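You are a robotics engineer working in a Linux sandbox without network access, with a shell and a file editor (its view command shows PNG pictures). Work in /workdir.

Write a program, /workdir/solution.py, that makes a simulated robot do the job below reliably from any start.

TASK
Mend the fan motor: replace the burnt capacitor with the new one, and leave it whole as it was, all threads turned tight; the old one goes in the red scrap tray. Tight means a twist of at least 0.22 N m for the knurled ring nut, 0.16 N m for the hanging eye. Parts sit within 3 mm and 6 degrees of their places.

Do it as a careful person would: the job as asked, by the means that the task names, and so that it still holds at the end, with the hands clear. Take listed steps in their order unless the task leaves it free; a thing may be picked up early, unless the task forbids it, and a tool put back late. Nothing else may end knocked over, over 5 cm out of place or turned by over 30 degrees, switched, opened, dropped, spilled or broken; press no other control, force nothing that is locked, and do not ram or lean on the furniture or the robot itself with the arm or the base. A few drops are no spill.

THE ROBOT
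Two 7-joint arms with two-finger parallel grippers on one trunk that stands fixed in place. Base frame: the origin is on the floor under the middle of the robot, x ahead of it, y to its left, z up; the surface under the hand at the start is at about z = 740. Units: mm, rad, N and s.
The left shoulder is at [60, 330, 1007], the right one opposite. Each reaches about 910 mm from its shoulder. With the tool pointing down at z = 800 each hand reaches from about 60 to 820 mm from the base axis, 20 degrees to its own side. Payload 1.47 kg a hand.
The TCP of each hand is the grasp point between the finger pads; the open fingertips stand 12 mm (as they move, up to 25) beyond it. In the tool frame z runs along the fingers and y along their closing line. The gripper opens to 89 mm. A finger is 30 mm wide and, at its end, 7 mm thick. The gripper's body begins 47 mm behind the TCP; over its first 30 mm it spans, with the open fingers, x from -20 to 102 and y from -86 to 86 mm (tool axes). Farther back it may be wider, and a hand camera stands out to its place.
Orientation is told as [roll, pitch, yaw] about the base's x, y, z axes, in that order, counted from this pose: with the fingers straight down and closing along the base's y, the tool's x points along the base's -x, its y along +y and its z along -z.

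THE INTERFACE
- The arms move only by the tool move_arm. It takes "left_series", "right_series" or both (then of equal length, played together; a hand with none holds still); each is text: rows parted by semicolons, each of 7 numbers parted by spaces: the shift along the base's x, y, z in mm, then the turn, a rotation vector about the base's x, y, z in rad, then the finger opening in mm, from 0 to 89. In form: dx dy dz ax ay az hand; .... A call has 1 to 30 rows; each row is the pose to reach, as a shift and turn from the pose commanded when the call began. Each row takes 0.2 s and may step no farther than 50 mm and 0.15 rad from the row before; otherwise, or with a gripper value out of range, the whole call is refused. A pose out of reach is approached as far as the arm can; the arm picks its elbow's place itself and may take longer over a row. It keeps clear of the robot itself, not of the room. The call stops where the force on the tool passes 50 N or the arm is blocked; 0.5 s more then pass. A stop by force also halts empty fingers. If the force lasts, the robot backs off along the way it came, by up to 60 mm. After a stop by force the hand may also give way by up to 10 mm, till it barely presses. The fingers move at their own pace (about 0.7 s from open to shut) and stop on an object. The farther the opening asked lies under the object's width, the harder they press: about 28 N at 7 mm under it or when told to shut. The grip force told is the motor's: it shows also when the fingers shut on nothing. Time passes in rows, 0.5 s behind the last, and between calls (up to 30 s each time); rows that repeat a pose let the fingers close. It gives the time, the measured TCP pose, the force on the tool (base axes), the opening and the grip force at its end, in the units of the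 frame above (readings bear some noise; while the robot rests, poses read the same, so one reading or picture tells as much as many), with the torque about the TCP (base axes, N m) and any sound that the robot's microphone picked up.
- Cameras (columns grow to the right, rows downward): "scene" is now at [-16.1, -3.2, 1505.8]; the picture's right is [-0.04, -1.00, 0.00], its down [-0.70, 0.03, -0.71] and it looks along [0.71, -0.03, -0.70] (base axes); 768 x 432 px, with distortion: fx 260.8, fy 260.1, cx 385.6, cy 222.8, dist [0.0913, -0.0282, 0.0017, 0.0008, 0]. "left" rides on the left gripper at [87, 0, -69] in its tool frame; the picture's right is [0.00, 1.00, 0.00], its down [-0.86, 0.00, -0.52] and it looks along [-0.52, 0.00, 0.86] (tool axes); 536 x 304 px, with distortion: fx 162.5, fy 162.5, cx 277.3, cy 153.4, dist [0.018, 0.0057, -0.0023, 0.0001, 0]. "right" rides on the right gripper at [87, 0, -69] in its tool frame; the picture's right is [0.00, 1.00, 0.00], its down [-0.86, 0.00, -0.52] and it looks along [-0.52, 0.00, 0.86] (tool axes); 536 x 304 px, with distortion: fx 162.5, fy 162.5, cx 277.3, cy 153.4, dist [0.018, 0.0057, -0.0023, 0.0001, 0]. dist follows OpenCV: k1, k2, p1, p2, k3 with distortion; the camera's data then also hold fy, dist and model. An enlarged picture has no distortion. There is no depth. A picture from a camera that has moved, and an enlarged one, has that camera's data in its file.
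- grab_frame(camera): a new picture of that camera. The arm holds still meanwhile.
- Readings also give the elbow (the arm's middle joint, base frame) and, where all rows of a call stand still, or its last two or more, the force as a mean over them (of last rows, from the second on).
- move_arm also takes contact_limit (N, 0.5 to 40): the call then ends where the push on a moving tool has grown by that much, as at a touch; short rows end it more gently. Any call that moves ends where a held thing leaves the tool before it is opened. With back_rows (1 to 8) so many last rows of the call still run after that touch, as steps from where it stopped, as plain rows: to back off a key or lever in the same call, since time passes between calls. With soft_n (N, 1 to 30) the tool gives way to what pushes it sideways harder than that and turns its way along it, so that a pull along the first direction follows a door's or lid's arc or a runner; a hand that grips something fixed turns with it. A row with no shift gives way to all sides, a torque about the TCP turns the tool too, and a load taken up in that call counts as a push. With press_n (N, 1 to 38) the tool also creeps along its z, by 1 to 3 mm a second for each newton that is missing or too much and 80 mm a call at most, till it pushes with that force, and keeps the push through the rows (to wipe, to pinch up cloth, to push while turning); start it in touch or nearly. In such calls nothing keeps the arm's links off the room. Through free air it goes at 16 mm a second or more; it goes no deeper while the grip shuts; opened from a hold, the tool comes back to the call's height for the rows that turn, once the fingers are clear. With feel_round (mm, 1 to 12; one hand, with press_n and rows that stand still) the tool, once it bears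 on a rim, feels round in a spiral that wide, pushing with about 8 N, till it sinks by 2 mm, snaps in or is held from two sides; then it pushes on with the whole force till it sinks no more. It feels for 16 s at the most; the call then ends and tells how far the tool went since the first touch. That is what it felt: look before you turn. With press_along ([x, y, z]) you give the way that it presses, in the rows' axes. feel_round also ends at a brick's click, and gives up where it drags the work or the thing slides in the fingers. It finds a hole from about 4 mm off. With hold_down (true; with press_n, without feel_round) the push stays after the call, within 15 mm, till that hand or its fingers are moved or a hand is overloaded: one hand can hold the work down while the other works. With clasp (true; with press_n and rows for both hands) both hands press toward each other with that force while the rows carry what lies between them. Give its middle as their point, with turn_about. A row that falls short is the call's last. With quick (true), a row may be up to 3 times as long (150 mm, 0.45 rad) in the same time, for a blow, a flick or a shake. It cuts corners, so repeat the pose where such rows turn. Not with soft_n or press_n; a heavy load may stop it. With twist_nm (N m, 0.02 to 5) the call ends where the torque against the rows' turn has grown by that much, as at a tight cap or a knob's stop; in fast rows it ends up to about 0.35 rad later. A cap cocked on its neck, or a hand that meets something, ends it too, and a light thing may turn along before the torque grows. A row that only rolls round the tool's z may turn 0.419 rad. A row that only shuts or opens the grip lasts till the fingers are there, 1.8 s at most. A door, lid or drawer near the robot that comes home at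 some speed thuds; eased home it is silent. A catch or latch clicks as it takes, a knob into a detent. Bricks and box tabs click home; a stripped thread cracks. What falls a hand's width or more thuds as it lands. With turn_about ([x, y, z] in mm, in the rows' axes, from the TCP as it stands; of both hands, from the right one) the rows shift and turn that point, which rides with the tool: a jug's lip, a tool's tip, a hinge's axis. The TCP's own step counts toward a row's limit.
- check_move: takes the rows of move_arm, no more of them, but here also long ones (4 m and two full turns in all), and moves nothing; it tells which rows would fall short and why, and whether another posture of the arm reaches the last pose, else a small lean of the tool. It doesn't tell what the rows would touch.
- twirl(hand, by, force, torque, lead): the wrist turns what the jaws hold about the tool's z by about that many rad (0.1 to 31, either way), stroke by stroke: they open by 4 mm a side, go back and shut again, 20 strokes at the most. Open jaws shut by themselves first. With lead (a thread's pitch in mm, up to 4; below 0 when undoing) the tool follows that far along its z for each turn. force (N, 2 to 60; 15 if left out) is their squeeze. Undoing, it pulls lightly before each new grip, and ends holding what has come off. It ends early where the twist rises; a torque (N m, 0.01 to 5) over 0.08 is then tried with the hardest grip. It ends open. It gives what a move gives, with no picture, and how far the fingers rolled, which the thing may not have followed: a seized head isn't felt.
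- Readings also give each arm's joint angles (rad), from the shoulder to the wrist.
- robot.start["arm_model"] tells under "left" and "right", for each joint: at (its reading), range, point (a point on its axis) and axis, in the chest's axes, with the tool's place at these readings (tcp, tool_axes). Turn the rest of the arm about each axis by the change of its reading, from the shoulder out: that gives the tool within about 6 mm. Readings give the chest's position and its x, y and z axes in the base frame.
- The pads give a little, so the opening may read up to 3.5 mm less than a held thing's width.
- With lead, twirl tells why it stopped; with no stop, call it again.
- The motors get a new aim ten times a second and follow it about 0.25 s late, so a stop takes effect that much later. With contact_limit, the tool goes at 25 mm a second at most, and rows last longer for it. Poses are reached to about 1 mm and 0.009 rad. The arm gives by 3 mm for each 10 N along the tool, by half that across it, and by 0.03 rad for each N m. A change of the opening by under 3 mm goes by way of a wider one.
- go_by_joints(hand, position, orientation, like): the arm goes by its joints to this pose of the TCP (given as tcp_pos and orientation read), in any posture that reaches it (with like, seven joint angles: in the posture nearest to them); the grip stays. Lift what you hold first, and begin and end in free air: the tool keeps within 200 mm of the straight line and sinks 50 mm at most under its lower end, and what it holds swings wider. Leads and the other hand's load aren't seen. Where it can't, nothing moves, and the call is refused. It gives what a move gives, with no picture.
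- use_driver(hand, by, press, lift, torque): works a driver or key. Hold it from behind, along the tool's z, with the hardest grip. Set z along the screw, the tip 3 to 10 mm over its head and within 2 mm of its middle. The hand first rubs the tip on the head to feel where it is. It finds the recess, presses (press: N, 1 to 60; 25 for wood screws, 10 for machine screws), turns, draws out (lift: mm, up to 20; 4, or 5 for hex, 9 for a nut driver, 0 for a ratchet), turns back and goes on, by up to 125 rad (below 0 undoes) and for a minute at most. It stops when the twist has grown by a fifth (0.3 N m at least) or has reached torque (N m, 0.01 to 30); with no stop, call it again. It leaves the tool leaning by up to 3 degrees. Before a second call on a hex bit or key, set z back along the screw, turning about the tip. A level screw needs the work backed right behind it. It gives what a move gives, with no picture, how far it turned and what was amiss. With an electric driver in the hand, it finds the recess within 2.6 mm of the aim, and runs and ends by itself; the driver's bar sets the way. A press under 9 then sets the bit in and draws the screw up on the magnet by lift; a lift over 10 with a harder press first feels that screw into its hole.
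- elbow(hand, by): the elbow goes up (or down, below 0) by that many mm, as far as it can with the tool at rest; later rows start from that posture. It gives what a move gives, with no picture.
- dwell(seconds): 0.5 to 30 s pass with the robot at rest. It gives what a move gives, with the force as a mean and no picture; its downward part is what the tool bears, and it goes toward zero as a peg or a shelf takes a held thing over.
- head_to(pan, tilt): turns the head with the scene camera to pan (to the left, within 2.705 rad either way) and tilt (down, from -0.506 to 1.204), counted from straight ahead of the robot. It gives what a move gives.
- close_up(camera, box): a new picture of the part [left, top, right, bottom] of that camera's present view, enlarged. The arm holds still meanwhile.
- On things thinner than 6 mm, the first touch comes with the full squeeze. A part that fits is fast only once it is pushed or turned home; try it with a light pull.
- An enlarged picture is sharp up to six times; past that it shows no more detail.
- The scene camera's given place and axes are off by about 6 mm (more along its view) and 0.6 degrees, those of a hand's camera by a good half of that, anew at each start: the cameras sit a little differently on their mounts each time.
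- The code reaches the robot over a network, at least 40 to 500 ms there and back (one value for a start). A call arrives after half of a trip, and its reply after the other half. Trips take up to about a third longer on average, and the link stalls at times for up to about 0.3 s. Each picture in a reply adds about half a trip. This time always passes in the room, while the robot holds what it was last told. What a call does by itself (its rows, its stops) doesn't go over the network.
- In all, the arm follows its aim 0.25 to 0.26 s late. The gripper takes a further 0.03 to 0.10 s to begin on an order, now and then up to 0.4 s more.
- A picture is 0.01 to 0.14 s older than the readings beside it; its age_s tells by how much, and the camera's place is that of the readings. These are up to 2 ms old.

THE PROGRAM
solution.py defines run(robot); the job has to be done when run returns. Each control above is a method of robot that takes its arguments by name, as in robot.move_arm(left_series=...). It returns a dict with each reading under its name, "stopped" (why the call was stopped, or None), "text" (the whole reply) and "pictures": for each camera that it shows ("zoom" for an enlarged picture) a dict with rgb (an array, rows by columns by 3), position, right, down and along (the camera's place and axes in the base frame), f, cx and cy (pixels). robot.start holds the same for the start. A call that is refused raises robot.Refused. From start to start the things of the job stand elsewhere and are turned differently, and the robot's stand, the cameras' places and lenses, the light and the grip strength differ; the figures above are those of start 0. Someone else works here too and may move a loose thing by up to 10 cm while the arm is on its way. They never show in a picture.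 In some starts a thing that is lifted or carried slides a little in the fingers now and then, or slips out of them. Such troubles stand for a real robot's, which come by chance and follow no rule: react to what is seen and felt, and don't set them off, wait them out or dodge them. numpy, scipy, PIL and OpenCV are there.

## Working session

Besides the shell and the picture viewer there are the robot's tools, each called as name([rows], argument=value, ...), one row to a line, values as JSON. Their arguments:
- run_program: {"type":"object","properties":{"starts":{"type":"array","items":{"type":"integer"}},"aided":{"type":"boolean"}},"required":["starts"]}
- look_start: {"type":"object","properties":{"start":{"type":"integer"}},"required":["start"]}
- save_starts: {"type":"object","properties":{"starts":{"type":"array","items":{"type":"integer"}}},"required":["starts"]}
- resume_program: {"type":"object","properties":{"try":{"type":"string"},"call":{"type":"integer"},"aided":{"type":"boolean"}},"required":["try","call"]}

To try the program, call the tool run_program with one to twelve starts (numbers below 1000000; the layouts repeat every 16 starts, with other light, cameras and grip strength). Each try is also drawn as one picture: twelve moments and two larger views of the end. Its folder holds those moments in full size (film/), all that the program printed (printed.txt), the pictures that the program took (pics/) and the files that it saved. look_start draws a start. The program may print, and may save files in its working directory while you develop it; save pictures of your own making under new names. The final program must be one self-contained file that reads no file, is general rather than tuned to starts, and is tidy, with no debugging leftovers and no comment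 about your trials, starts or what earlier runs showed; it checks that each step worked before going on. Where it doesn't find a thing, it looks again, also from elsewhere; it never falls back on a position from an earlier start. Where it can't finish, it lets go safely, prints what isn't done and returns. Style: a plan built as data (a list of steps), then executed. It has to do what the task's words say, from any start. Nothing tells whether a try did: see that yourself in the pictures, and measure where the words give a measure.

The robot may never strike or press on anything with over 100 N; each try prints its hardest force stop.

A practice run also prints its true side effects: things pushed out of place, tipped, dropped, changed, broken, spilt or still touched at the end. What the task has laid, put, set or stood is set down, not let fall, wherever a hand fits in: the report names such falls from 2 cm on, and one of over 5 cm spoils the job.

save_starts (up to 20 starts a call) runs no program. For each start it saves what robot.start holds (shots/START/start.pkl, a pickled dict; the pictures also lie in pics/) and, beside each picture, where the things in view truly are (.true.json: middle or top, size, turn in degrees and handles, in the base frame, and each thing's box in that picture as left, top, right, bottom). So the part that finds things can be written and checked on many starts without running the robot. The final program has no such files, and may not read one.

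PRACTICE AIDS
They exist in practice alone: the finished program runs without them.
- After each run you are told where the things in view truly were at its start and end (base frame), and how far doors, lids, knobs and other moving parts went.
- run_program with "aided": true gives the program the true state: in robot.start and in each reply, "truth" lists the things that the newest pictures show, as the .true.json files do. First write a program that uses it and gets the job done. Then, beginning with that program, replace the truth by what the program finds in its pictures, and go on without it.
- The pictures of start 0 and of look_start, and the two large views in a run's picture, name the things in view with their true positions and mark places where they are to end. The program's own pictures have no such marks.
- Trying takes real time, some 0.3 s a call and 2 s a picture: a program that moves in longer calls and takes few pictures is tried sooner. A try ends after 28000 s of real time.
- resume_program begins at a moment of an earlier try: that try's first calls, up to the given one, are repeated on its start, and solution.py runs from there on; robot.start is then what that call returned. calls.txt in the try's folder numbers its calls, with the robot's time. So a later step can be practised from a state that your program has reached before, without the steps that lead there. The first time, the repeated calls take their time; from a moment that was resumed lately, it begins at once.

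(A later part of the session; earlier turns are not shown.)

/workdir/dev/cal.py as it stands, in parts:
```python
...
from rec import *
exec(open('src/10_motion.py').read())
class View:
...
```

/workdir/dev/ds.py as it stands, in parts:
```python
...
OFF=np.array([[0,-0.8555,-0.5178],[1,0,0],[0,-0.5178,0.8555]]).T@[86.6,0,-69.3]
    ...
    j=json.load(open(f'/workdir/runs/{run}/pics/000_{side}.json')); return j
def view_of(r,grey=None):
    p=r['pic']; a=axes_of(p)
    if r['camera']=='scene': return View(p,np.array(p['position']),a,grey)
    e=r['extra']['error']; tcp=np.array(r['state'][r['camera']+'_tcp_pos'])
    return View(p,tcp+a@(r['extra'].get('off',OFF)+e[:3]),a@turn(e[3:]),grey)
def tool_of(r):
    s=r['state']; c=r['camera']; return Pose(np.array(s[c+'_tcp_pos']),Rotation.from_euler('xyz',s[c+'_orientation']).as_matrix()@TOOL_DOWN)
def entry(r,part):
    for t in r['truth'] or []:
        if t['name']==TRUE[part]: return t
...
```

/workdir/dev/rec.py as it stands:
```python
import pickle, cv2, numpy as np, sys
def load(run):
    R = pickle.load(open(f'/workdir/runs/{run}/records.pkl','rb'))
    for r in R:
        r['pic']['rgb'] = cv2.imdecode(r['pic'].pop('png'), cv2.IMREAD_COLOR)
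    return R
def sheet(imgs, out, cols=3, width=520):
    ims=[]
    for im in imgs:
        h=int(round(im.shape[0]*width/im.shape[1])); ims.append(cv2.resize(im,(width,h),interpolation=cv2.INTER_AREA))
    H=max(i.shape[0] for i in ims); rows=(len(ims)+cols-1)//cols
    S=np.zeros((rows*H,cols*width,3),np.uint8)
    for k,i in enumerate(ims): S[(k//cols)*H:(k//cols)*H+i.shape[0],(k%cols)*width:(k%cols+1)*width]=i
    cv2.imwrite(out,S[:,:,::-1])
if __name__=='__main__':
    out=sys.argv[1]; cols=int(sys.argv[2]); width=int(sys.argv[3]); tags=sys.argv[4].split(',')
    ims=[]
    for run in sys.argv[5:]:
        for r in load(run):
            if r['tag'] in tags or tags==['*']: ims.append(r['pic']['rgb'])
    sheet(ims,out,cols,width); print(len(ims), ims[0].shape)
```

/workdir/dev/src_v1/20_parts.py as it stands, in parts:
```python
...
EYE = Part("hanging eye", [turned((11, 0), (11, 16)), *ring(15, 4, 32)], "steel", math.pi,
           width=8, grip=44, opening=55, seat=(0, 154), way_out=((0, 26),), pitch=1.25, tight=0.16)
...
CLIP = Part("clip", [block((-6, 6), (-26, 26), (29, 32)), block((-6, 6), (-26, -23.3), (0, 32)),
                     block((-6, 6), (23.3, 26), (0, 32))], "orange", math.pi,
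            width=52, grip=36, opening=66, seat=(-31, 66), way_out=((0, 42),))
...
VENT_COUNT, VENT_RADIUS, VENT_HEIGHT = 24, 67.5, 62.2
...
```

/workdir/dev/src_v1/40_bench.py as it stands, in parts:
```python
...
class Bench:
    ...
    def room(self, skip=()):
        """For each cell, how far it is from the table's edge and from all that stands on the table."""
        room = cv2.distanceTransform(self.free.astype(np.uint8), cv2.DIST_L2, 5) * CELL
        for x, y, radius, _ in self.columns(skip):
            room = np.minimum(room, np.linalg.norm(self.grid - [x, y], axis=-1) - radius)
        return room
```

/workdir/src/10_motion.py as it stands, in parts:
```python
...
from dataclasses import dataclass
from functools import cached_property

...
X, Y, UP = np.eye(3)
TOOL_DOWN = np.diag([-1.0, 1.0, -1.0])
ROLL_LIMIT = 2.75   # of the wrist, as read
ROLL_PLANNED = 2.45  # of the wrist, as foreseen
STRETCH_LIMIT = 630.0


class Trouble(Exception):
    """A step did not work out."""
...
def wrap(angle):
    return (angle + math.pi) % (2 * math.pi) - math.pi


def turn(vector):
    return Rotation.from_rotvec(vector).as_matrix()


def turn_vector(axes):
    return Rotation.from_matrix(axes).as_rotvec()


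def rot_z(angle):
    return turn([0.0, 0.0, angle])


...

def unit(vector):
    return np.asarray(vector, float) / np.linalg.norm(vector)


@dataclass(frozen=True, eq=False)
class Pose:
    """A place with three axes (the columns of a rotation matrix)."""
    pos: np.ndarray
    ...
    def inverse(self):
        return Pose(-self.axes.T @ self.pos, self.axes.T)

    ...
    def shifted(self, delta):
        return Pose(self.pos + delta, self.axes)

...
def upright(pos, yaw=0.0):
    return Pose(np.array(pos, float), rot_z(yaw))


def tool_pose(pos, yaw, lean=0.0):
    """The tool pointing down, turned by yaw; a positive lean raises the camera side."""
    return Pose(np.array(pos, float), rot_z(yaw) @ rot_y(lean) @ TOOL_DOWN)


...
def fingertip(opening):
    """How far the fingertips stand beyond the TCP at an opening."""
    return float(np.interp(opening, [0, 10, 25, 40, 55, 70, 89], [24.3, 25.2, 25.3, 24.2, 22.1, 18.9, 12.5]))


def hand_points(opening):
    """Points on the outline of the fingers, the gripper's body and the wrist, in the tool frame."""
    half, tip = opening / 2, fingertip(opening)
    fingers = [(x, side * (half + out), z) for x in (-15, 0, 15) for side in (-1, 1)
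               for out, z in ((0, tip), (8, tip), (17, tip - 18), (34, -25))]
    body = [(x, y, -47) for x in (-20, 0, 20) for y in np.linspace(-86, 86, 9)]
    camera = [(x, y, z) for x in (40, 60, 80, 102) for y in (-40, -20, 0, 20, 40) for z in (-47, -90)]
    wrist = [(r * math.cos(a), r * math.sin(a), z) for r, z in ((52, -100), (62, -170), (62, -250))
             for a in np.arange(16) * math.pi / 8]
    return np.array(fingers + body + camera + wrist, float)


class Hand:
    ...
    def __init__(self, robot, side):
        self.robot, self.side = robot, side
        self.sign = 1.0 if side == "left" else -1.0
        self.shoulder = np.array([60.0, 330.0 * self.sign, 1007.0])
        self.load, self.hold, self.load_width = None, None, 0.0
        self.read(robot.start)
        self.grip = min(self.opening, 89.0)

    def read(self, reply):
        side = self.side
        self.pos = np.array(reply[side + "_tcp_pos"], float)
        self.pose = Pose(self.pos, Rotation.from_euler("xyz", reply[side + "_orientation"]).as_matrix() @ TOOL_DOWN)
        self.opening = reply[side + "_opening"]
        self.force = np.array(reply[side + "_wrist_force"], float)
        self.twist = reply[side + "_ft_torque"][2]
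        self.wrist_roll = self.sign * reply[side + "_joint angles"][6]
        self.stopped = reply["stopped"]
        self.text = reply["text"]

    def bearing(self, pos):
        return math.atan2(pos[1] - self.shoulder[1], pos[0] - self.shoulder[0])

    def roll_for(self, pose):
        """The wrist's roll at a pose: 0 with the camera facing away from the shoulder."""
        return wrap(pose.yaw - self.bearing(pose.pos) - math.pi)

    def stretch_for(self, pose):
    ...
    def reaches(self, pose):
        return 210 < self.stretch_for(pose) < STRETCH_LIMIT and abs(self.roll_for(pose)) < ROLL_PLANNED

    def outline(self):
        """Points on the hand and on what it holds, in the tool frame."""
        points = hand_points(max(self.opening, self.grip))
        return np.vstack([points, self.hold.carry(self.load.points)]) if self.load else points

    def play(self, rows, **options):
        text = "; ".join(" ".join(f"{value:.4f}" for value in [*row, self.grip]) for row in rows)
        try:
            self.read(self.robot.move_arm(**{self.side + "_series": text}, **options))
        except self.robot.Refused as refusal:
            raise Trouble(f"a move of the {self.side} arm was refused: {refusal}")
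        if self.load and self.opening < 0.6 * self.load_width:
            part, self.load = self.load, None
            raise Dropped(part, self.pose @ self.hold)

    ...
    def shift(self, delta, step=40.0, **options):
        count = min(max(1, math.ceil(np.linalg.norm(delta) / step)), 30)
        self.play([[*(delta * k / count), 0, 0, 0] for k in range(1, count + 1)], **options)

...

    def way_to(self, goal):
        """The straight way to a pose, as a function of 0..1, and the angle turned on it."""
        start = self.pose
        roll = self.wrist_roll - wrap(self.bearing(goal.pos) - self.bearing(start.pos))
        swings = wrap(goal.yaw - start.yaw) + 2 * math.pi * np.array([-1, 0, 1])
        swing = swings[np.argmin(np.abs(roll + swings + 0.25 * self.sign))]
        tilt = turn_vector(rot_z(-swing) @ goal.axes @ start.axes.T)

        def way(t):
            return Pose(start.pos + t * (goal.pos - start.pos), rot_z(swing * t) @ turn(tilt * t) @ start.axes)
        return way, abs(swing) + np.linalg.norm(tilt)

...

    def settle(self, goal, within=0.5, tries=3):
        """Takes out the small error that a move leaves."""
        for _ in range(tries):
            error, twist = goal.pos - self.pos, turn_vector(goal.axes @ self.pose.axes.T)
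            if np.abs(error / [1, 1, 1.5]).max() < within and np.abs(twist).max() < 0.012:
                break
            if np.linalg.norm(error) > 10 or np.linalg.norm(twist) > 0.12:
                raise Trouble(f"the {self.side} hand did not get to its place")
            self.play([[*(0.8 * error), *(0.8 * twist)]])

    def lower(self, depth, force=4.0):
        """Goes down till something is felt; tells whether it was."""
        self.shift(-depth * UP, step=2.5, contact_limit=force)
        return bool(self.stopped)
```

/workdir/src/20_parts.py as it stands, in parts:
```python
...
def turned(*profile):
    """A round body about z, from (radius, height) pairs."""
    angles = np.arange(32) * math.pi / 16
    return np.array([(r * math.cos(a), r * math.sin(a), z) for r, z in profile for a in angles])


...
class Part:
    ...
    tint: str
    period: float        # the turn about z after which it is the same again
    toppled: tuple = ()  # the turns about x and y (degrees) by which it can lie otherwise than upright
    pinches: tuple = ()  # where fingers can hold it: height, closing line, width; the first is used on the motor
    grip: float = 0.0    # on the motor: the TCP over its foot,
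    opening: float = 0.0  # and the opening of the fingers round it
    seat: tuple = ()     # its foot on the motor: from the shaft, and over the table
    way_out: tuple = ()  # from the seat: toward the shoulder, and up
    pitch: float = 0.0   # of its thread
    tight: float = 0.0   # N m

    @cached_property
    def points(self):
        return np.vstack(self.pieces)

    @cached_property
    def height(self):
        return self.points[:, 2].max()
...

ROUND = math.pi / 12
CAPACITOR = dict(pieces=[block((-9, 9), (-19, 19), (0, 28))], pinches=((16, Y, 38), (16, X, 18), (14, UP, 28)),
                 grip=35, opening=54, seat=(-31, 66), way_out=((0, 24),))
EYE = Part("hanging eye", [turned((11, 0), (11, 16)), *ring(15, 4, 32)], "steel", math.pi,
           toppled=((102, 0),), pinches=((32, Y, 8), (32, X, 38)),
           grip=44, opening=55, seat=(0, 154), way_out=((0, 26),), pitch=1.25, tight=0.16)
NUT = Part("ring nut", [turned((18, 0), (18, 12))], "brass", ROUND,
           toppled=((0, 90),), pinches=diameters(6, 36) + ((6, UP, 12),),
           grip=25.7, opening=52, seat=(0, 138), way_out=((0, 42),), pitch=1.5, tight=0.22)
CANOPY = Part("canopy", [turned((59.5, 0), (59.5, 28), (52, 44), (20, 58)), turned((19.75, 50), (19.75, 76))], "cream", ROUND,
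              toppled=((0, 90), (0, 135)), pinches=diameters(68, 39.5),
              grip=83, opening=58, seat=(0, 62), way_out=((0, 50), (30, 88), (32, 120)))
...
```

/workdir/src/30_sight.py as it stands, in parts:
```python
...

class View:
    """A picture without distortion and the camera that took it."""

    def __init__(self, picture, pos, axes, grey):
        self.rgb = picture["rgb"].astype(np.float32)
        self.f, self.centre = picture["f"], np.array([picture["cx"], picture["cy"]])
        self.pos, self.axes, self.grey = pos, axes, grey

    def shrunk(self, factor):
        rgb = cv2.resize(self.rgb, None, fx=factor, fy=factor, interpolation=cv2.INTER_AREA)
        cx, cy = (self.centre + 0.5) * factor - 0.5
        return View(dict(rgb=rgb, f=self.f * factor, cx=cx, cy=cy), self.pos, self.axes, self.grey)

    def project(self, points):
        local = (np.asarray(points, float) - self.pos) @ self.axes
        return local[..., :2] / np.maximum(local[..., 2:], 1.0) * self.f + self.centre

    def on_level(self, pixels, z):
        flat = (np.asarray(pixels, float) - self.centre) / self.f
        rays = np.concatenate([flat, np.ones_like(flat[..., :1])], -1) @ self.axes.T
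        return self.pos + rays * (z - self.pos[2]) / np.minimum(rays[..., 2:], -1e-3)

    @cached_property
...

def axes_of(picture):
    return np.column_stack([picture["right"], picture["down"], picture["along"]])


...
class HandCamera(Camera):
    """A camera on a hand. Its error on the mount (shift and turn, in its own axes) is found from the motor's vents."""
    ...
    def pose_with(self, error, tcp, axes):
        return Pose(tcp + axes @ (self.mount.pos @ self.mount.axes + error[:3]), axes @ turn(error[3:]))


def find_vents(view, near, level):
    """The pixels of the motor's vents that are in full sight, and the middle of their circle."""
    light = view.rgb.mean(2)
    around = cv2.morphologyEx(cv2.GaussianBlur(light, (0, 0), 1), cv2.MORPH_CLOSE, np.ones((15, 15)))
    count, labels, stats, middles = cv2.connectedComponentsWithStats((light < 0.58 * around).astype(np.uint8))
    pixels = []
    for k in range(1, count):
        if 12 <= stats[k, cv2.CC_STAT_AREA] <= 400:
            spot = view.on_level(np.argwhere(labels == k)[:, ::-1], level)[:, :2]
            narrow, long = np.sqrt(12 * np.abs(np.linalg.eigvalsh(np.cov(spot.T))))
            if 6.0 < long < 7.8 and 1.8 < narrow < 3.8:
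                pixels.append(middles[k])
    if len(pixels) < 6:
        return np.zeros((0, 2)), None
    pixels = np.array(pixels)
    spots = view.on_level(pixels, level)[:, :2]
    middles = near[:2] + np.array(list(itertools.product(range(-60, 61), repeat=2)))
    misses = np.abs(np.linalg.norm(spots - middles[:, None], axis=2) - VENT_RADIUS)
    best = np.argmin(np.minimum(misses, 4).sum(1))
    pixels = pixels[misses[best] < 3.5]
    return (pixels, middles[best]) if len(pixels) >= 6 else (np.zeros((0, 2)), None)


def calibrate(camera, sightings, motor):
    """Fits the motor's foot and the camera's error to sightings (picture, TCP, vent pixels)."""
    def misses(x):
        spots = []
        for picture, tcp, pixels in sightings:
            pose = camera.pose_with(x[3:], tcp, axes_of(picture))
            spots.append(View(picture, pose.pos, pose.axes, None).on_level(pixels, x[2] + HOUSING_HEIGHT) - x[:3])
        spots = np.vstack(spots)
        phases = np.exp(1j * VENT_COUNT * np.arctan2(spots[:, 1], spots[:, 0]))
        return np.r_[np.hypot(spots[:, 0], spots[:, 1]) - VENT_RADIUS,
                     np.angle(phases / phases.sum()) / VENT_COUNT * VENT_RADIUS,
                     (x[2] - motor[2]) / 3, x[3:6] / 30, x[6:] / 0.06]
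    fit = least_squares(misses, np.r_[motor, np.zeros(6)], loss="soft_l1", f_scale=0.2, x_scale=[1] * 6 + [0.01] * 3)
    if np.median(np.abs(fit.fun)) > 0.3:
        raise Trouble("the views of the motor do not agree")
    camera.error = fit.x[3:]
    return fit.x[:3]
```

```bash
cd /workdir && python3 - <<'E'
import re
p='src/10_motion.py'; s=open(p).read()
s=s.replace('''ROLL_LIMIT = 2.75   # of the wrist, as read
ROLL_PLANNED = 2.45  # of the wrist, as foreseen
STRETCH_LIMIT = 630.0
''','''ROUND = math.pi / 12
SWINGS = sorted(np.arange(-6, 6) * 2 * ROUND, key=abs)
ROLL_LIMIT = 2.75  # of the wrist, to either side
STRETCH_LIMIT = 630.0
''')
s=s.replace('''def unit(vector):
    return np.asarray(vector, float) / np.linalg.norm(vector)
''','''def unit(vector):
    return np.asarray(vector, float) / np.linalg.norm(vector)


def level_distance(a, b):
    return np.linalg.norm(a[..., :2] - b[..., :2], axis=-1)
''')
s=s.replace('''def hand_points(opening):
    """Points on the outline of the fingers, the gripper's body and the wrist, in the tool frame."""
    half, tip = opening / 2, fingertip(opening)
    fingers = [(x, side * (half + out), z) for x in (-15, 0, 15) for side in (-1, 1)
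               for out, z in ((0, tip), (8, tip), (17, tip - 18), (34, -25))]
''','''@cache
def hand_points(*openings):
    """Points on the outline of the fingers, the gripper's body and the wrist, in the tool frame."""
    fingers = [(x, side * (opening / 2 + out), fingertip(opening) - back)
               for opening in openings for x in (-15, -5, 5, 15) for side in (-1, 1)
               for out, back in ((0, 0), (8, 0), (17, 18), (26, 33), (34, 48))]
''')
s=s.replace("from functools import cached_property","from functools import cache, cached_property")
s=s.replace('''        self.load, self.hold, self.load_width = None, None, 0.0
        self.read(robot.start)
''','''        self.load, self.hold, self.load_width = None, None, 0.0
        self.snaps = 0
        self.read(robot.start)
''')
s=s.replace('''        self.force = np.array(reply[side + "_wrist_force"], float)
''','')
s=s.replace('''        self.text = reply["text"]
''','''        self.snaps += "snap" in reply["text"]
''')
s=s.replace('''        return wrap(pose.yaw - self.bearing(pose.pos) - math.pi)
''','''        return wrap(pose.yaw - self.bearing(pose.pos) - math.pi + 0.25 * self.sign) - 0.25 * self.sign

    def swing_to(self, goal):
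        """The turn about the vertical that takes the tool to a pose with the wrist within its range."""
        roll = self.wrist_roll + wrap(self.roll_for(self.pose) - self.wrist_roll)
        return self.roll_for(goal) - roll + wrap(self.bearing(goal.pos) - self.bearing(self.pos))
''')
s=s.replace('''and abs(self.roll_for(pose)) < ROLL_PLANNED
''','''and -3.15 < self.sign * self.roll_for(pose) < 2.6

    def rest_pose(self):
        pos = self.shoulder + [210, 210 * self.sign, 143]
        return tool_pose(pos, self.bearing(pos) + math.pi + np.clip(self.wrist_roll, -2.0, 2.0))
''')
s=s.replace('''        points = hand_points(max(self.opening, self.grip))
''','''        points = hand_points(round(self.opening), round(self.opening if self.load else self.grip))
''')
s=s.replace('''        if self.load and self.opening < 0.6 * self.load_width:
''','''        if self.load and self.opening < max(0.5 * self.load_width, self.load_width - 9):
''')
a=s.index('    def way_to(self, goal):'); b=s.index('    def settle(')
s=s[:a]+'''    def way_to(self, goal, swing):
        """The straight way to a pose, turning by about the swing, as a function of 0..1; and the angle turned."""
        start = self.pose
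        swing += wrap(goal.yaw - start.yaw - swing)
        tilt = turn_vector(rot_z(-swing) @ goal.axes @ start.axes.T)

        def way(t):
            return Pose(start.pos + t * (goal.pos - start.pos), rot_z(swing * t) @ turn(tilt * t) @ start.axes)
        return way, abs(swing) + np.linalg.norm(tilt)

    def go(self, goal, swing=0.0, step=45.0, **options):
        """Moves straight to a pose; tells whether it got there."""
        for _ in range(4):
            way, angle = self.way_to(goal, swing)
            count = max(1, math.ceil(np.linalg.norm(goal.pos - self.pos) / step), math.ceil(angle / 0.14))
            poses = [way(k / count) for k in range(1, min(count, 20 if angle > 2.8 else 30) + 1)]
            self.play([[*(p.pos - self.pos), *turn_vector(p.axes @ self.pose.axes.T)] for p in poses], **options)
            if self.stopped or len(poses) == count:
                break
            swing *= 1 - len(poses) / count
        return not self.stopped and np.linalg.norm(goal.pos - self.pos) < 10

'''+s[b:]
s=s.replace('''        self.shift(-depth * UP, step=2.5, contact_limit=force)
        return bool(self.stopped)''','''        end = self.pos[2] - depth
        self.shift(-depth * UP, step=2.5, contact_limit=force)
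        return bool(self.stopped) or self.pos[2] > end + 3

    def comes_up(self):
        """Tries a light pull; tells whether the held part follows."""
        height = self.pos[2]
        self.shift(6 * UP, step=2, contact_limit=6)
        return self.pos[2] > height + 3''')
open(p,'w').write(s)

p='src/20_parts.py'; s=open(p).read()
s=s.replace("ROUND = math.pi / 12\n","")
s=s.replace('''    pitch: float = 0.0   # of its thread
''','''    pitch: float = 0.0   # of its thread,
    thread: float = 0.0  # and how far over the seat that begins
''')
s=s.replace("pitch=1.25, tight","pitch=1.25, thread=4.5, tight").replace("pitch=1.5, tight","pitch=1.5, thread=9.0, tight")
open(p,'w').write(s)
E
cat > /tmp/t2.py <<'E'
PARTIAL=1
exec(open('/workdir/dev/ds.py').read())
# spot statistics with a half-peak threshold
def spots(view, level):
    light = cv2.GaussianBlur(view.rgb.mean(2),(0,0),0.5)
    around = cv2.morphologyEx(cv2.GaussianBlur(light, (0, 0), 1), cv2.MORPH_CLOSE, np.ones((17, 17)))
    dark = 1 - light/ (around+1)
    peak = cv2.dilate(dark, np.ones((9,9)))
    count, labels, stats, middles = cv2.connectedComponentsWithStats(((dark > 0.5*peak)&(peak>0.33)).astype(np.uint8))
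    out=[]
    for k in range(1,count):
        if 12 <= stats[k, cv2.CC_STAT_AREA] <= 400:
            spot = view.on_level(np.argwhere(labels == k)[:, ::-1], level)[:, :2]
            narrow, long = np.sqrt(12 * np.abs(np.linalg.eigvalsh(np.cov(spot.T))))
            out.append((*spot.mean(0),narrow,long,dark[labels==k].max()))
    return np.array(out)
for run in [r.split('/')[-2] for r in sorted(glob.glob('/workdir/runs/01[56]_*/records.pkl'))]:
    R=[r for r in load(run) if r['tag']=='measure_motor']; A=[]
    m=np.array(entry(R[0],CANOPY)['centre'][:2])
    for r in R:
        p=r['pic']; v=View(p,np.array(p['position']),axes_of(p),None); S=spots(v,802)
        ok=np.abs(np.linalg.norm(S[:,:2]-m,axis=1)-67.5)<7; A.append(S[ok])
    A=np.vstack(A); d=np.sqrt(A[:,3]**2-A[:,2]**2)
    print(run,len(A),'narrow',np.percentile(A[:,2],[15,50,85]).round(1),'long',np.percentile(A[:,3],[15,50,85]).round(1),'d',np.percentile(d,[15,50,85]).round(1),'peak',np.percentile(A[:,4],[5,50]).round(2))
E
python3 /tmp/t2.py
```

```text
015_start1 107 narrow [2.5 2.6 2.8] long [5.8 6.6 6.8] d [5.2 6.  6.3] peak [0.6  0.78]
015_start10 104 narrow [2.5 2.6 2.8] long [5.8 6.6 6.7] d [5.1 6.  6.2] peak [0.73 0.77]
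015_start14 104 narrow [2.4 2.5 2.7] long [5.5 6.3 6.6] d [4.7 5.8 6.1] peak [0.69 0.76]
015_start3 108 narrow [2.7 2.8 2.9] long [6.2 6.6 6.8] d [5.5 6.  6.2] peak [0.83 0.88]
016_start16 101 narrow [2.4 2.5 2.6] long [5.9 6.4 6.6] d [5.2 5.9 6.1] peak [0.68 0.76]
016_start17 108 narrow [2.7 2.9 3. ] long [6.5 6.9 7.1] d [5.8 6.3 6.5] peak [0.49 0.78]
016_start18 104 narrow [2.8 2.9 3. ] long [6.2 7.  7.1] d [5.4 6.3 6.5] peak [0.82 0.86]
016_start20 104 narrow [2.4 2.6 3. ] long [5.4 6.  6.5] d [4.7 5.5 5.9] peak [0.4  0.62]
016_start21 105 narrow [2.7 2.8 2.9] long [5.7 6.8 6.9] d [5.  6.2 6.3] peak [0.79 0.86]
016_start22 108 narrow [2.6 2.8 2.9] long [5.7 6.7 6.9] d [4.9 6.1 6.3] peak [0.59 0.79]
016_start23 107 narrow [2.5 2.6 2.8] long [5.4 6.5 6.7] d [4.8 6.  6.2] peak [0.67 0.77]
016_start24 105 narrow [2.6 2.8 2.9] long [6.3 6.8 7. ] d [5.7 6.2 6.4] peak [0.57 0.78]
016_start25 109 narrow [2.5 2.7 2.8] long [5.5 6.5 6.7] d [4.7 5.9 6.1] peak [0.43 0.8 ]
016_start27 110 narrow [2.7 2.8 2.9] long [5.5 6.8 7. ] d [4.8 6.2 6.4] peak [0.67 0.88]
016_start28 108 narrow [2.5 2.7 2.8] long [5.3 6.6 6.8] d [4.5 6.1 6.3] peak [0.75 0.78]
016_start31 100 narrow [2.5 2.6 2.8] long [6.4 6.6 6.8] d [5.8 6.1 6.3] peak [0.51 0.78]
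```

```bash
cd /workdir && python3 - <<'E'
p='src/30_sight.py'; s=open(p).read()
a=s.index('def find_vents(')
s=s[:a]+'''def find_vents(view, near, level):
    """The pixels of the motor's vents that are in full sight, and the middle of their circle."""
    light = cv2.GaussianBlur(view.rgb.mean(2), (0, 0), 0.5)
    dark = 1 - light / (1 + cv2.morphologyEx(cv2.GaussianBlur(light, (0, 0), 1), cv2.MORPH_CLOSE, np.ones((17, 17))))
    darkest = cv2.dilate(dark, np.ones((9, 9)))
    count, labels, stats, middles = cv2.connectedComponentsWithStats(np.uint8((dark > darkest / 2) & (darkest > 0.33)))
    lengths = np.zeros(count)
    for k in range(1, count):
        if 12 <= stats[k, cv2.CC_STAT_AREA] <= 400:
            spot = view.on_level(np.argwhere(labels == k)[:, ::-1], level)[:, :2]
            narrow, long = np.sqrt(12 * np.abs(np.linalg.eigvalsh(np.cov(spot.T))))
            lengths[k] = long if 4.8 < long < 8.2 and 1.8 < narrow < 3.8 else 0
    pixels, lengths = middles[lengths > 0], lengths[lengths > 0]
    middles = near[:2] + np.array(list(itertools.product(range(-60, 61), repeat=2)))
    misses = np.abs(level_distance(view.on_level(pixels, level), middles[:, None]) - VENT_RADIUS)
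    best = np.argmin(np.minimum(misses, 4).sum(1))
    vents = misses[best] < 3.5
    if vents.sum() < 7:
        return None
    return pixels[vents & (lengths > 0.92 * np.median(lengths[vents]))], middles[best]


def calibrate(camera, sightings, foot, doubt):
    """Fits the camera's error and the motor's pose to sightings (picture, TCP, vent pixels).

    The doubt is that of the foot's height. The motor's yaw is told up to the vents' spacing.
    """
    def vents(x):
        spots = []
        for picture, tcp, pixels in sightings:
            pose = camera.pose_with(x[3:], tcp, axes_of(picture))
            spots.append(View(picture, pose.pos, pose.axes, None).on_level(pixels, x[2] + HOUSING_HEIGHT) - x[:3])
        spots = np.vstack(spots) @ [1, 1j, 0]
        return np.abs(spots), np.exp(1j * VENT_COUNT * np.angle(spots))

    def misses(x):
        radii, phases = vents(x)
        return np.r_[radii - VENT_RADIUS, np.angle(phases / phases.sum()) / VENT_COUNT * VENT_RADIUS,
                     (x[2] - foot[2]) / doubt, x[3:6] / 30, x[6:] / 0.06]
    fit = least_squares(misses, np.r_[foot, np.zeros(6)], loss="soft_l1", f_scale=0.2, x_scale=[1] * 6 + [0.01] * 3)
    if np.median(np.abs(fit.fun)) > 0.35:
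        raise Trouble("the views of the motor do not agree")
    camera.error = fit.x[3:]
    return upright(fit.x[:3], np.angle(vents(fit.x)[1].sum()) / VENT_COUNT)
'''
open(p,'w').write(s)
E
cat > /tmp/t3.py <<'E'
PARTIAL=1
exec(open('/workdir/dev/ds.py').read())
out={}
for run in [r.split('/')[-2] for r in sorted(glob.glob('/workdir/runs/01[56]_*/records.pkl'))]:
    R=[r for r in load(run) if r['tag']=='measure_motor']
    m=np.array([*entry(R[0],CANOPY)['centre'][:2],740.])
    cam=HandCamera.__new__(HandCamera); cam.mount=Pose(OFF,np.eye(3)); S=[];line=run
    for r in R:
        p=r['pic']; v=View(p,np.array(p['position']),axes_of(p),None); f=find_vents(v,m+[8,-9,0],802)
        if f: S.append((p,np.array(r['state']['left_tcp_pos']),f[0]))
    for name,w in (('tcp',0),('mix',.5),('pic',1)):
        S2=[(p,(1-w)*t+w*(np.array(p['position'])-axes_of(p)@OFF),px) for p,t,px in S]
        for doubt in (3,0.05):
            try: M=calibrate(cam,S2,m+[3,-3,0],doubt); out.setdefault((name,doubt),[]).append([*(M.pos-m),math.degrees(M.yaw)])
            except Trouble: line+=f' {name} fail'
    print(line,[len(s[2]) for s in S],np.round(out['tcp',3][-1],2),np.round(out['tcp',.05][-1],2),cam.error.round(3))
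for k,a in out.items(): a=np.array(a); a[:,3]%=15; print(k,a.mean(0).round(2),a.std(0).round(2))
E
python3 /tmp/t3.py
```

```text
015_start1 [12, 13, 11, 11, 12, 12, 13] [ 0.1  -0.08  0.05  0.09] [ 0.1  -0.08  0.    0.09] [ 0.941 -4.274 -2.824 -0.014  0.005 -0.007]
015_start10 [12, 12, 11, 11, 11, 11, 13] [0.34 0.19 0.43 0.25] [0.35 0.21 0.   0.25] [-1.868e+00  9.890e-01  9.850e-01 -1.000e-03 -4.000e-03 -3.000e-03]
015_start14 [13, 13, 11, 11, 11, 11, 13] [-0.27 -0.71  1.34 -0.98] [-0.17 -0.69  0.   -0.99] [ 1.491 -1.577 -1.71  -0.003 -0.006 -0.002]
015_start3 [13, 13, 12, 12, 12, 12, 13] [ 0.02 -0.03  0.69  0.45] [ 0.04 -0.01  0.    0.42] [-1.510e+00  4.326e+00 -8.690e+00  2.000e-03  7.000e-03 -9.000e-03]
016_start16 [13, 13, 11, 11, 11, 11, 13] [0.11 0.03 2.26 0.04] [0.25 0.13 0.   0.13] [-3.831e+00  2.110e-01  1.832e+00  3.000e-03 -5.000e-03 -1.000e-03]
016_start17 [13, 13, 12, 11, 11, 12, 13] [ 0.32  0.45 -0.18  0.36] [ 0.31  0.44 -0.    0.36] [-1.240e+00 -2.350e-01  5.736e+00  1.000e-03 -3.000e-03  1.000e-03]
016_start18 [13, 13, 11, 11, 11, 11, 13] [ 0.13 -0.06  0.29 -0.31] [ 0.15 -0.04  0.   -0.31] [-1.579e+00  4.760e-01  3.996e+00  1.000e-03 -0.000e+00 -7.000e-03]
016_start20 [12, 12, 12, 12, 10, 11, 12] [-0.09  0.01 -0.34  0.53] [-0.1  -0.01 -0.    0.52] [ 2.816e+00  2.685e+00 -2.477e+00  4.000e-03 -5.000e-03 -1.000e-03]
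016_start21 [13, 13, 10, 12, 10, 12, 13] [0.37 1.05 0.81 0.93] [0.45 1.1  0.   1.01] [-2.467e+00 -3.279e+00 -6.555e+00 -9.000e-03 -0.000e+00 -5.000e-03]
016_start22 [12, 13, 12, 12, 12, 12, 12] [ 0.42  0.74 -0.27  1.08] [ 0.41  0.73 -0.    1.09] [ 1.086  0.485  1.429  0.003  0.003 -0.003]
016_start23 [13, 13, 11, 11, 11, 11, 13] [ 0.1  -0.11  1.2  -0.33] [ 0.17 -0.07  0.   -0.31] [ 1.759 -0.822 -0.932 -0.006 -0.004  0.007]
016_start24 [13, 13, 11, 11, 11, 12, 13] [ 0.    0.4  -0.29  0.37] [-0.01  0.39 -0.    0.38] [-2.440e-01  1.146e+00  7.602e+00  6.000e-03 -4.000e-03 -0.000e+00]
016_start25 [13, 13, 11, 11, 11, 13, 12] [0.16 0.43 0.25 0.06] [0.18 0.45 0.   0.07] [-2.565  3.599 -5.572  0.006  0.006 -0.006]
016_start27 [13, 13, 12, 12, 12, 12, 12] [ 0.08 -0.09 -0.17  0.02] [ 0.08 -0.1  -0.    0.01] [ 2.778e+00 -8.040e-01 -5.891e+00 -0.000e+00 -5.000e-03 -3.000e-03]
016_start28 [12, 13, 11, 11, 11, 11, 13] [-0.35 -0.06  0.61  0.22] [-0.33 -0.04  0.    0.2 ] [ 2.470e-01  2.667e+00  8.140e-01 -1.000e-03 -5.000e-03  5.000e-03]
016_start31 [13, 13, 12, 11, 11, 11, 13] [ 0.22 -0.03  0.71  0.01] [ 0.24 -0.04  0.   -0.04] [-4.462e+00  4.030e-01  5.760e-01 -3.000e-03 -7.000e-03 -3.000e-03]
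('tcp', 3) [0.1  0.13 0.46 2.99] [0.21 0.4  0.69 5.52]
('tcp', 0.05) [0.13 0.15 0.   3.93] [0.21 0.4  0.   6.16]
('mix', 3) [0.07 0.05 0.32 2.94] [0.26 0.38 0.51 5.63]
('mix', 0.05) [0.09 0.07 0.   3.89] [0.26 0.38 0.   6.27]
('pic', 3) [ 0.02 -0.04  0.16  4.76] [0.38 0.6  0.59 6.74]
('pic', 0.05) [ 0.03 -0.03  0.    4.77] [0.38 0.59 0.   6.74]
```

```bash
cd /workdir && cat > /tmp/t4.py <<'E'
PARTIAL=1
exec(open('/workdir/dev/ds.py').read())
for run in ['015_start14','016_start21','016_start22','016_start24','016_start27']:
    A=load(run); R=[r for r in A if r['tag']=='measure_motor']
    print(run,entry(R[0],CANOPY)['centre'],entry(R[0],CANOPY)['yaw'],entry(R[0],EYE)['yaw'],[ (entry(r,CLIP)['centre'],entry(r,CLIP)['yaw']) for r in A if r['tag']=='seat clip'])
    m=np.array([*entry(R[0],CANOPY)['centre'][:2],740.])
    cam=HandCamera.__new__(HandCamera); cam.mount=Pose(OFF,np.eye(3)); S=[]
    for r in R:
        p=r['pic']; v=View(p,np.array(p['position']),axes_of(p),None); f=find_vents(v,m+[8,-9,0],802)
        S.append((p,np.array(r['state']['left_tcp_pos']),f[0]))
    M=calibrate(cam,S,m,0.05)
    for p,t,px in S:
        pose=cam.pose_with(cam.error,t,axes_of(p)); s=(View(p,pose.pos,pose.axes,None).on_level(px,802)-M.pos)@[1,1j,0]
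        ideal=67.5*np.exp(1j*(np.round((np.angle(s)-M.yaw)/ROUND)*ROUND+M.yaw))
        k=np.linalg.lstsq(np.c_[np.ones(len(s)),ideal],s-ideal,rcond=None)[0]
        print('   tcp',np.round((t-m)[:2]),'shift',np.round(k[0],2),'scale/rot %',np.round(k[1]*100,2),'rest',np.abs(s-ideal-np.c_[np.ones(len(s)),ideal]@k).mean().round(2))
E
python3 /tmp/t4.py
```

```text
015_start14 [650.0, 200.0, 840.0] -90.0 -90.0 [([619.0, 200.0, 822.0], -90.0)]
   tcp [-44.  21.] shift (0.17+0.25j) scale/rot % (0.46-0.13j) rest 0.13
   tcp [-52. -24.] shift (0.25+0.68j) scale/rot % (-0.11-0.29j) rest 0.21
   tcp [-43.  10.] shift (0.49-0.46j) scale/rot % (-0.21-0.08j) rest 0.08
   tcp [-90.  20.] shift (0.06-0.23j) scale/rot % (0.03-0.07j) rest 0.07
   tcp [-45.   8.] shift (0.16+0.07j) scale/rot % (-0.14-0.2j) rest 0.07
   tcp [-51. -26.] shift (-0.3-0.33j) scale/rot % (0.12-0.13j) rest 0.07
   tcp [-44.   9.] shift (-0.4-0.12j) scale/rot % (0.24-0.11j) rest 0.1
016_start21 [600.0, 200.0, 840.0] -90.0 -90.0 [([569.0, 200.0, 822.0], -90.0)]
   tcp [-48.  21.] shift (-0.56-0.19j) scale/rot % (0.11+0.08j) rest 0.12
   tcp [-52. -20.] shift (0.39+0.86j) scale/rot % (0.56+0.08j) rest 0.16
   tcp [-47.  16.] shift (0.14-0.12j) scale/rot % (-0.29+0.01j) rest 0.05
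   tcp [-94.  25.] shift (0.08+0.13j) scale/rot % (0.18-0.04j) rest 0.1
   tcp [-44.   6.] shift (0.13-0.41j) scale/rot % (0.01-0j) rest 0.08
   tcp [-54. -29.] shift (0.4-0.35j) scale/rot % (0.3-0.06j) rest 0.09
   tcp [-41.   7.] shift (-0.19-0.05j) scale/rot % (0.4+0.03j) rest 0.08
016_start22 [650.0, 250.0, 840.0] -90.0 -90.0 [([619.0, 250.0, 822.0], -90.0)]
   tcp [-34.   5.] shift (-0.24-0.15j) scale/rot % (-0.1+0.09j) rest 0.12
   tcp [-51. -29.] shift (0.02+0.26j) scale/rot % (0.02+0.3j) rest 0.09
   tcp [-43.   5.] shift (0.14-0.19j) scale/rot % (-0.03+0.12j) rest 0.07
   tcp [-88.  13.] shift (0.04+0.4j) scale/rot % (0.23-0.06j) rest 0.1
   tcp [-44.   7.] shift (-0.12-0.2j) scale/rot % (-0.19+0.07j) rest 0.07
   tcp [-50. -28.] shift (0.26-0.32j) scale/rot % (0.08-0.06j) rest 0.06
   tcp [-47.   7.] shift (-0.06+0.39j) scale/rot % (0.14-0.02j) rest 0.06
016_start24 [600.0, 150.0, 840.0] -90.0 -90.0 [([569.0, 150.0, 822.0], -90.0)]
   tcp [-31.   8.] shift (-0.35+0.35j) scale/rot % (-0.07-0.03j) rest 0.09
   tcp [-60. -17.] shift (0.06-0.11j) scale/rot % 0.09j rest 0.08
   tcp [-46.  12.] shift (0.03+0.16j) scale/rot % (-0.08+0.12j) rest 0.05
   tcp [-86.  25.] shift (0.03-0.01j) scale/rot % (0.03+0.03j) rest 0.07
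   tcp [-43.  13.] shift (0.15-0j) scale/rot % (-0.11-0.07j) rest 0.09
   tcp [-49. -19.] shift (-0.09-0.06j) scale/rot % (0.08-0j) rest 0.1
   tcp [-42.  16.] shift (-0.01-0.13j) scale/rot % (-0.07+0.08j) rest 0.06
016_start27 [600.0, 250.0, 840.0] -90.0 -90.0 [([569.0, 250.0, 822.0], -90.0)]
   tcp [-21.  -1.] shift (0.64-0.04j) scale/rot % (0.14-0.05j) rest 0.13
   tcp [-49. -25.] shift (-0.12-0.05j) scale/rot % (-0.01+0.06j) rest 0.07
   tcp [-43.  10.] shift (-0.21-0j) scale/rot % (-0.14+0.13j) rest 0.07
   tcp [-92.  16.] shift (-0.15-0.05j) scale/rot % (-0.1-0.07j) rest 0.05
   tcp [-44.   8.] shift (0.15-0.04j) scale/rot % (0.07+0.01j) rest 0.07
   tcp [-54. -30.] shift (0.15+0.14j) scale/rot % (0.17-0.07j) rest 0.06
   tcp [-46.   4.] shift (-0.19-0j) scale/rot % (-0.01+0.07j) rest 0.08
```

```bash
cd /workdir && python3 - <<'E'
p='src/30_sight.py'; s=open(p).read()
s=s.replace('''    def __init__(self, picture, pos, axes, grey):
        self.rgb = picture["rgb"].astype(np.float32)
        self.f, self.centre = picture["f"], np.array([picture["cx"], picture["cy"]])
        self.pos, self.axes, self.grey = pos, axes, grey
''','''    def __init__(self, picture, pose, grey):
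        self.rgb = picture["rgb"].astype(np.float32)
        self.f, self.centre = picture["f"], np.array([picture["cx"], picture["cy"]])
        self.pose, self.pos, self.grey = pose, pose.pos, grey
''')
s=s.replace("cx=cx, cy=cy), self.pos, self.axes, self.grey)","cx=cx, cy=cy), self.pose, self.grey)")
s=s.replace("- self.pos) @ self.axes\n","- self.pos) @ self.pose.axes\n")
s=s.replace('''    def on_level(self, pixels, z):
        flat = (np.asarray(pixels, float) - self.centre) / self.f
        rays = np.concatenate([flat, np.ones_like(flat[..., :1])], -1) @ self.axes.T
        return self.pos + rays * (z - self.pos[2]) / np.minimum(rays[..., 2:], -1e-3)
''','''    def rays(self, pixels):
        flat = (np.asarray(pixels, float) - self.centre) / self.f
        return np.concatenate([flat, np.ones_like(flat[..., :1])], -1)

    def on_level(self, pixels, z):
        return meet_level(self.pose, self.rays(pixels), z)
''')
s=s.replace('''class View:
''','''def meet_level(camera, rays, z):
    """Where rays, in a camera's axes, come down to a height."""
    rays = rays @ camera.axes.T
    return camera.pos + rays * (z - camera.pos[2]) / np.minimum(rays[..., 2:], -1e-3)


class View:
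''')
a=s.index('def axes_of(picture):'); b=s.index('def find_vents(')
s=s[:a]+'''def pose_of(picture):
    return Pose(np.array(picture["position"]), np.column_stack([picture["right"], picture["down"], picture["along"]]))


class Camera:
    """Takes enlarged pictures of places in the room. A hand's camera has an error on its mount, which can be calibrated."""

    def __init__(self, robot, hand=None):
        self.robot, self.hand, self.name = robot, hand, hand.side if hand else "scene"
        self.whole = robot.start["pictures"][self.name]
        self.size = np.array(self.whole["rgb"].shape[1::-1])
        self.reading = pose_of(self.whole)
        self.mount = hand.pose.inverse() @ self.reading if hand else None
        self.error = upright([0, 0, 0])
        self.grey = np.full(3, 128.0, np.float32)

    def look(self, points=None):
        """A picture that takes in the points, or all that the camera sees."""
        low, high = np.zeros(2), self.size
        if points is not None:
            pixels = View(self.whole, self.hand.pose @ self.mount if self.hand else self.reading, self.grey).project(points)
            low, high = pixels.min(0), pixels.max(0)
        span = self.size * np.clip(((high - low) / self.size).max(), 1 / 6, 1)
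        corner = np.clip((low + high - span) / 2, 0, self.size - span)
        box = [int(round(v)) for v in (*corner, *(corner + span))]
        picture = self.robot.close_up(camera=self.name, box=box)["pictures"]["zoom"]
        self.reading = pose_of(picture)
        if self.hand:
            self.reading = Pose(self.hand.pos + self.reading.axes @ (self.mount.pos @ self.mount.axes), self.reading.axes)
        return View(picture, self.reading @ self.error, self.grey)

    def learn_grey(self, points, view=None):
        """Takes the table's colour from where a picture, or else the first one, shows these points of it."""
        view = view or View(self.whole, pose_of(self.whole), self.grey)
        pixels = np.round(view.project(points)).astype(int)
        pixels = pixels[((pixels >= 0) & (pixels < view.rgb.shape[1::-1])).all(1)]
        colours = view.rgb[pixels[:, 1], pixels[:, 0]]
        colours = colours[(np.ptp(colours, axis=1) < 0.25 * colours.max(1)) & (colours.max(1) > 55)]
        if len(colours) > 30:
            self.grey = view.grey = np.median(colours, axis=0)


'''+s[b:]
s=s.replace('''    """The pixels of the motor's vents that are in full sight, and the middle of their circle."""''','''    """The rays to the motor's vents that are in full sight and the middle of their circle, or None."""''')
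s=s.replace("    return pixels[vents & (lengths > 0.92 * np.median(lengths[vents]))], middles[best]","    return view.rays(pixels[vents & (lengths > 0.92 * np.median(lengths[vents]))]), middles[best]")
a=s.index('def calibrate(')
s=s[:a]+'''def calibrate(camera, sightings, foot, doubt):
    """Fits the camera's error and the motor's pose to sightings (the camera's reading, the rays to vents).

    The doubt is that of the foot's height. The motor's yaw is told up to the vents' spacing.
    """
    def vents(x):
        error, jitters = Pose(x[3:6], turn(x[6:9])), x[9:].reshape(-1, 3)
        spots = np.vstack([meet_level(reading.shifted(jitter) @ error, rays, foot[2] + x[2] + HOUSING_HEIGHT)
                           for (reading, rays), jitter in zip(sightings, jitters)])
        spots = (spots - foot - x[:3]) @ [1, 1j, 0]
        return np.abs(spots), np.exp(1j * VENT_COUNT * np.angle(spots))

    def misses(x):
        radii, phases = vents(x)
        return np.r_[(radii - VENT_RADIUS) / 0.15, np.angle(phases / phases.sum()) / VENT_COUNT * VENT_RADIUS / 0.15, x / doubts]
    doubts = np.array([30, 30, doubt] + [4] * 3 + [0.006] * 3 + [0.35] * 3 * len(sightings))
    fit = least_squares(misses, np.zeros(len(doubts)), loss="soft_l1", f_scale=2.0, x_scale=doubts)
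    if np.median(np.abs(fit.fun)) > 2:
        raise Trouble("the views of the motor do not agree")
    camera.error = Pose(fit.x[3:6], turn(fit.x[6:9]))
    return upright(foot + fit.x[:3], np.angle(vents(fit.x)[1].sum()) / VENT_COUNT)
'''
open(p,'w').write(s)
p='dev/ds.py'; s=open(p).read()
a=s.index('def view_of('); b=s.index('def tool_of(')
s=s[:a]+'''def axes_of(p): return pose_of(p).axes
def view_of(r,grey=None):
    p=r['pic']; a=axes_of(p)
    if r['camera']=='scene': return View(p,pose_of(p),grey)
    if 'view' in (r.get('extra') or {}): return View(p,Pose(*r['extra']['view']),r['extra']['grey'])
    e=r['extra']['error']; tcp=np.array(r['state'][r['camera']+'_tcp_pos'])
    return View(p,Pose(tcp+a@(r['extra'].get('off',OFF)+e[:3]),a@turn(e[3:])),grey)
'''+s[b:]
open(p,'w').write(s)
E
cat > /tmp/t3.py <<'E'
PARTIAL=1
exec(open('/workdir/dev/ds.py').read())
out={}
for run in [r.split('/')[-2] for r in sorted(glob.glob('/workdir/runs/01[56]_*/records.pkl'))]:
    R=[r for r in load(run) if r['tag']=='measure_motor']
    m=np.array([*entry(R[0],CANOPY)['centre'][:2],740.])
    cam=Camera.__new__(Camera); S=[];line=run
    for r in R:
        p=r['pic']; v=View(p,pose_of(p),None); f=find_vents(v,m+[8,-9,0],802)
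        if f: S.append((p,np.array(r['state']['left_tcp_pos']),f[0]))
    t0=time.time()
    for name,w in (('tcp',0),('mix',.3)):
        S2=[(Pose((1-w)*(t+axes_of(p)@OFF)+w*np.array(p['position']),axes_of(p)),px) for p,t,px in S]
        for doubt in (3,0.05):
            try: M=calibrate(cam,S2,m+[3,-3,0],doubt); out.setdefault((name,doubt),[]).append([*(M.pos-m),math.degrees(M.yaw)])
            except Trouble: line+=f' {name} fail'
    print(line,np.round(out['tcp',3][-1],2),np.round(out['tcp',.05][-1],2),cam.error.pos.round(1),round(time.time()-t0,1))
for k,a in out.items(): a=np.array(a); print(k,a.mean(0).round(2),a.std(0).round(2))
E
python3 /tmp/t3.py
```

```text
015_start1 [ 0.03 -0.2  -0.03 -0.1 ] [ 0.02 -0.21 -0.   -0.1 ] [ 2.2 -3.3 -2.6] 0.8
015_start10 [ 0.3  -0.01  0.25 -0.03] [ 0.31  0.01  0.   -0.03] [-1.5  1.   0.9] 0.8
015_start14 [-0.   -0.23  0.96 -0.29] [ 0.07 -0.19  0.   -0.29] [ 1.2 -1.6 -1.8] 0.5
015_start3 [-0.14 -0.4   0.56 -0.21] [-0.1  -0.37  0.   -0.22] [-1.1  2.3 -8.9] 0.6
016_start16 [ 0.16 -0.01  1.8  -0.09] [ 0.29  0.05  0.01 -0.08] [-3.7 -0.5  1.7] 0.6
016_start17 [ 0.16  0.2   0.37 -0.03] [ 0.18  0.22  0.   -0.03] [-0.7 -0.5  5.9] 0.8
016_start18 [0.25 0.17 0.16 0.05] [0.26 0.18 0.   0.05] [-1.7  0.9  4.1] 0.6
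016_start20 [-0.2  -0.38 -0.35 -0.08] [-0.22 -0.41 -0.   -0.09] [ 2.8  1.3 -2.9] 0.7
016_start21 [0.11 0.36 0.78 0.02] [0.16 0.42 0.   0.02] [-2.6 -1.7 -6.2] 0.7
016_start22 [ 0.22  0.08 -0.06  0.14] [ 0.21  0.07 -0.    0.14] [ 1.6 -0.3  1. ] 1.0
016_start23 [ 0.1  -0.09  0.78 -0.31] [ 0.14 -0.05  0.   -0.31] [ 2.2  0.7 -0.5] 0.9
016_start24 [-0.08  0.28 -0.06  0.17] [-0.08  0.27 -0.    0.17] [-0.  -0.   7.2] 0.9
016_start25 [ 0.1   0.23 -0.06 -0.24] [ 0.09  0.23 -0.   -0.24] [-2.1  4.7 -5. ] 0.8
016_start27 [ 0.07 -0.16 -0.21 -0.11] [ 0.06 -0.17 -0.   -0.11] [ 2.8 -0.9 -5.7] 0.6
016_start28 [-0.39 -0.08  0.36  0.17] [-0.36 -0.06  0.    0.17] [-0.9  1.9  0.6] 0.9
016_start31 [ 0.16 -0.17  0.69 -0.22] [ 0.21 -0.13  0.   -0.22] [-4.3  0.   0.5] 1.1
('tcp', 3) [ 0.05 -0.03  0.37 -0.07] [0.17 0.22 0.53 0.15]
('tcp', 0.05) [ 0.08 -0.01  0.   -0.07] [0.18 0.23 0.   0.15]
('mix', 3) [ 0.03 -0.06  0.27 -0.08] [0.2  0.27 0.44 0.15]
('mix', 0.05) [ 0.05 -0.04  0.   -0.08] [0.21 0.27 0.   0.15]
```

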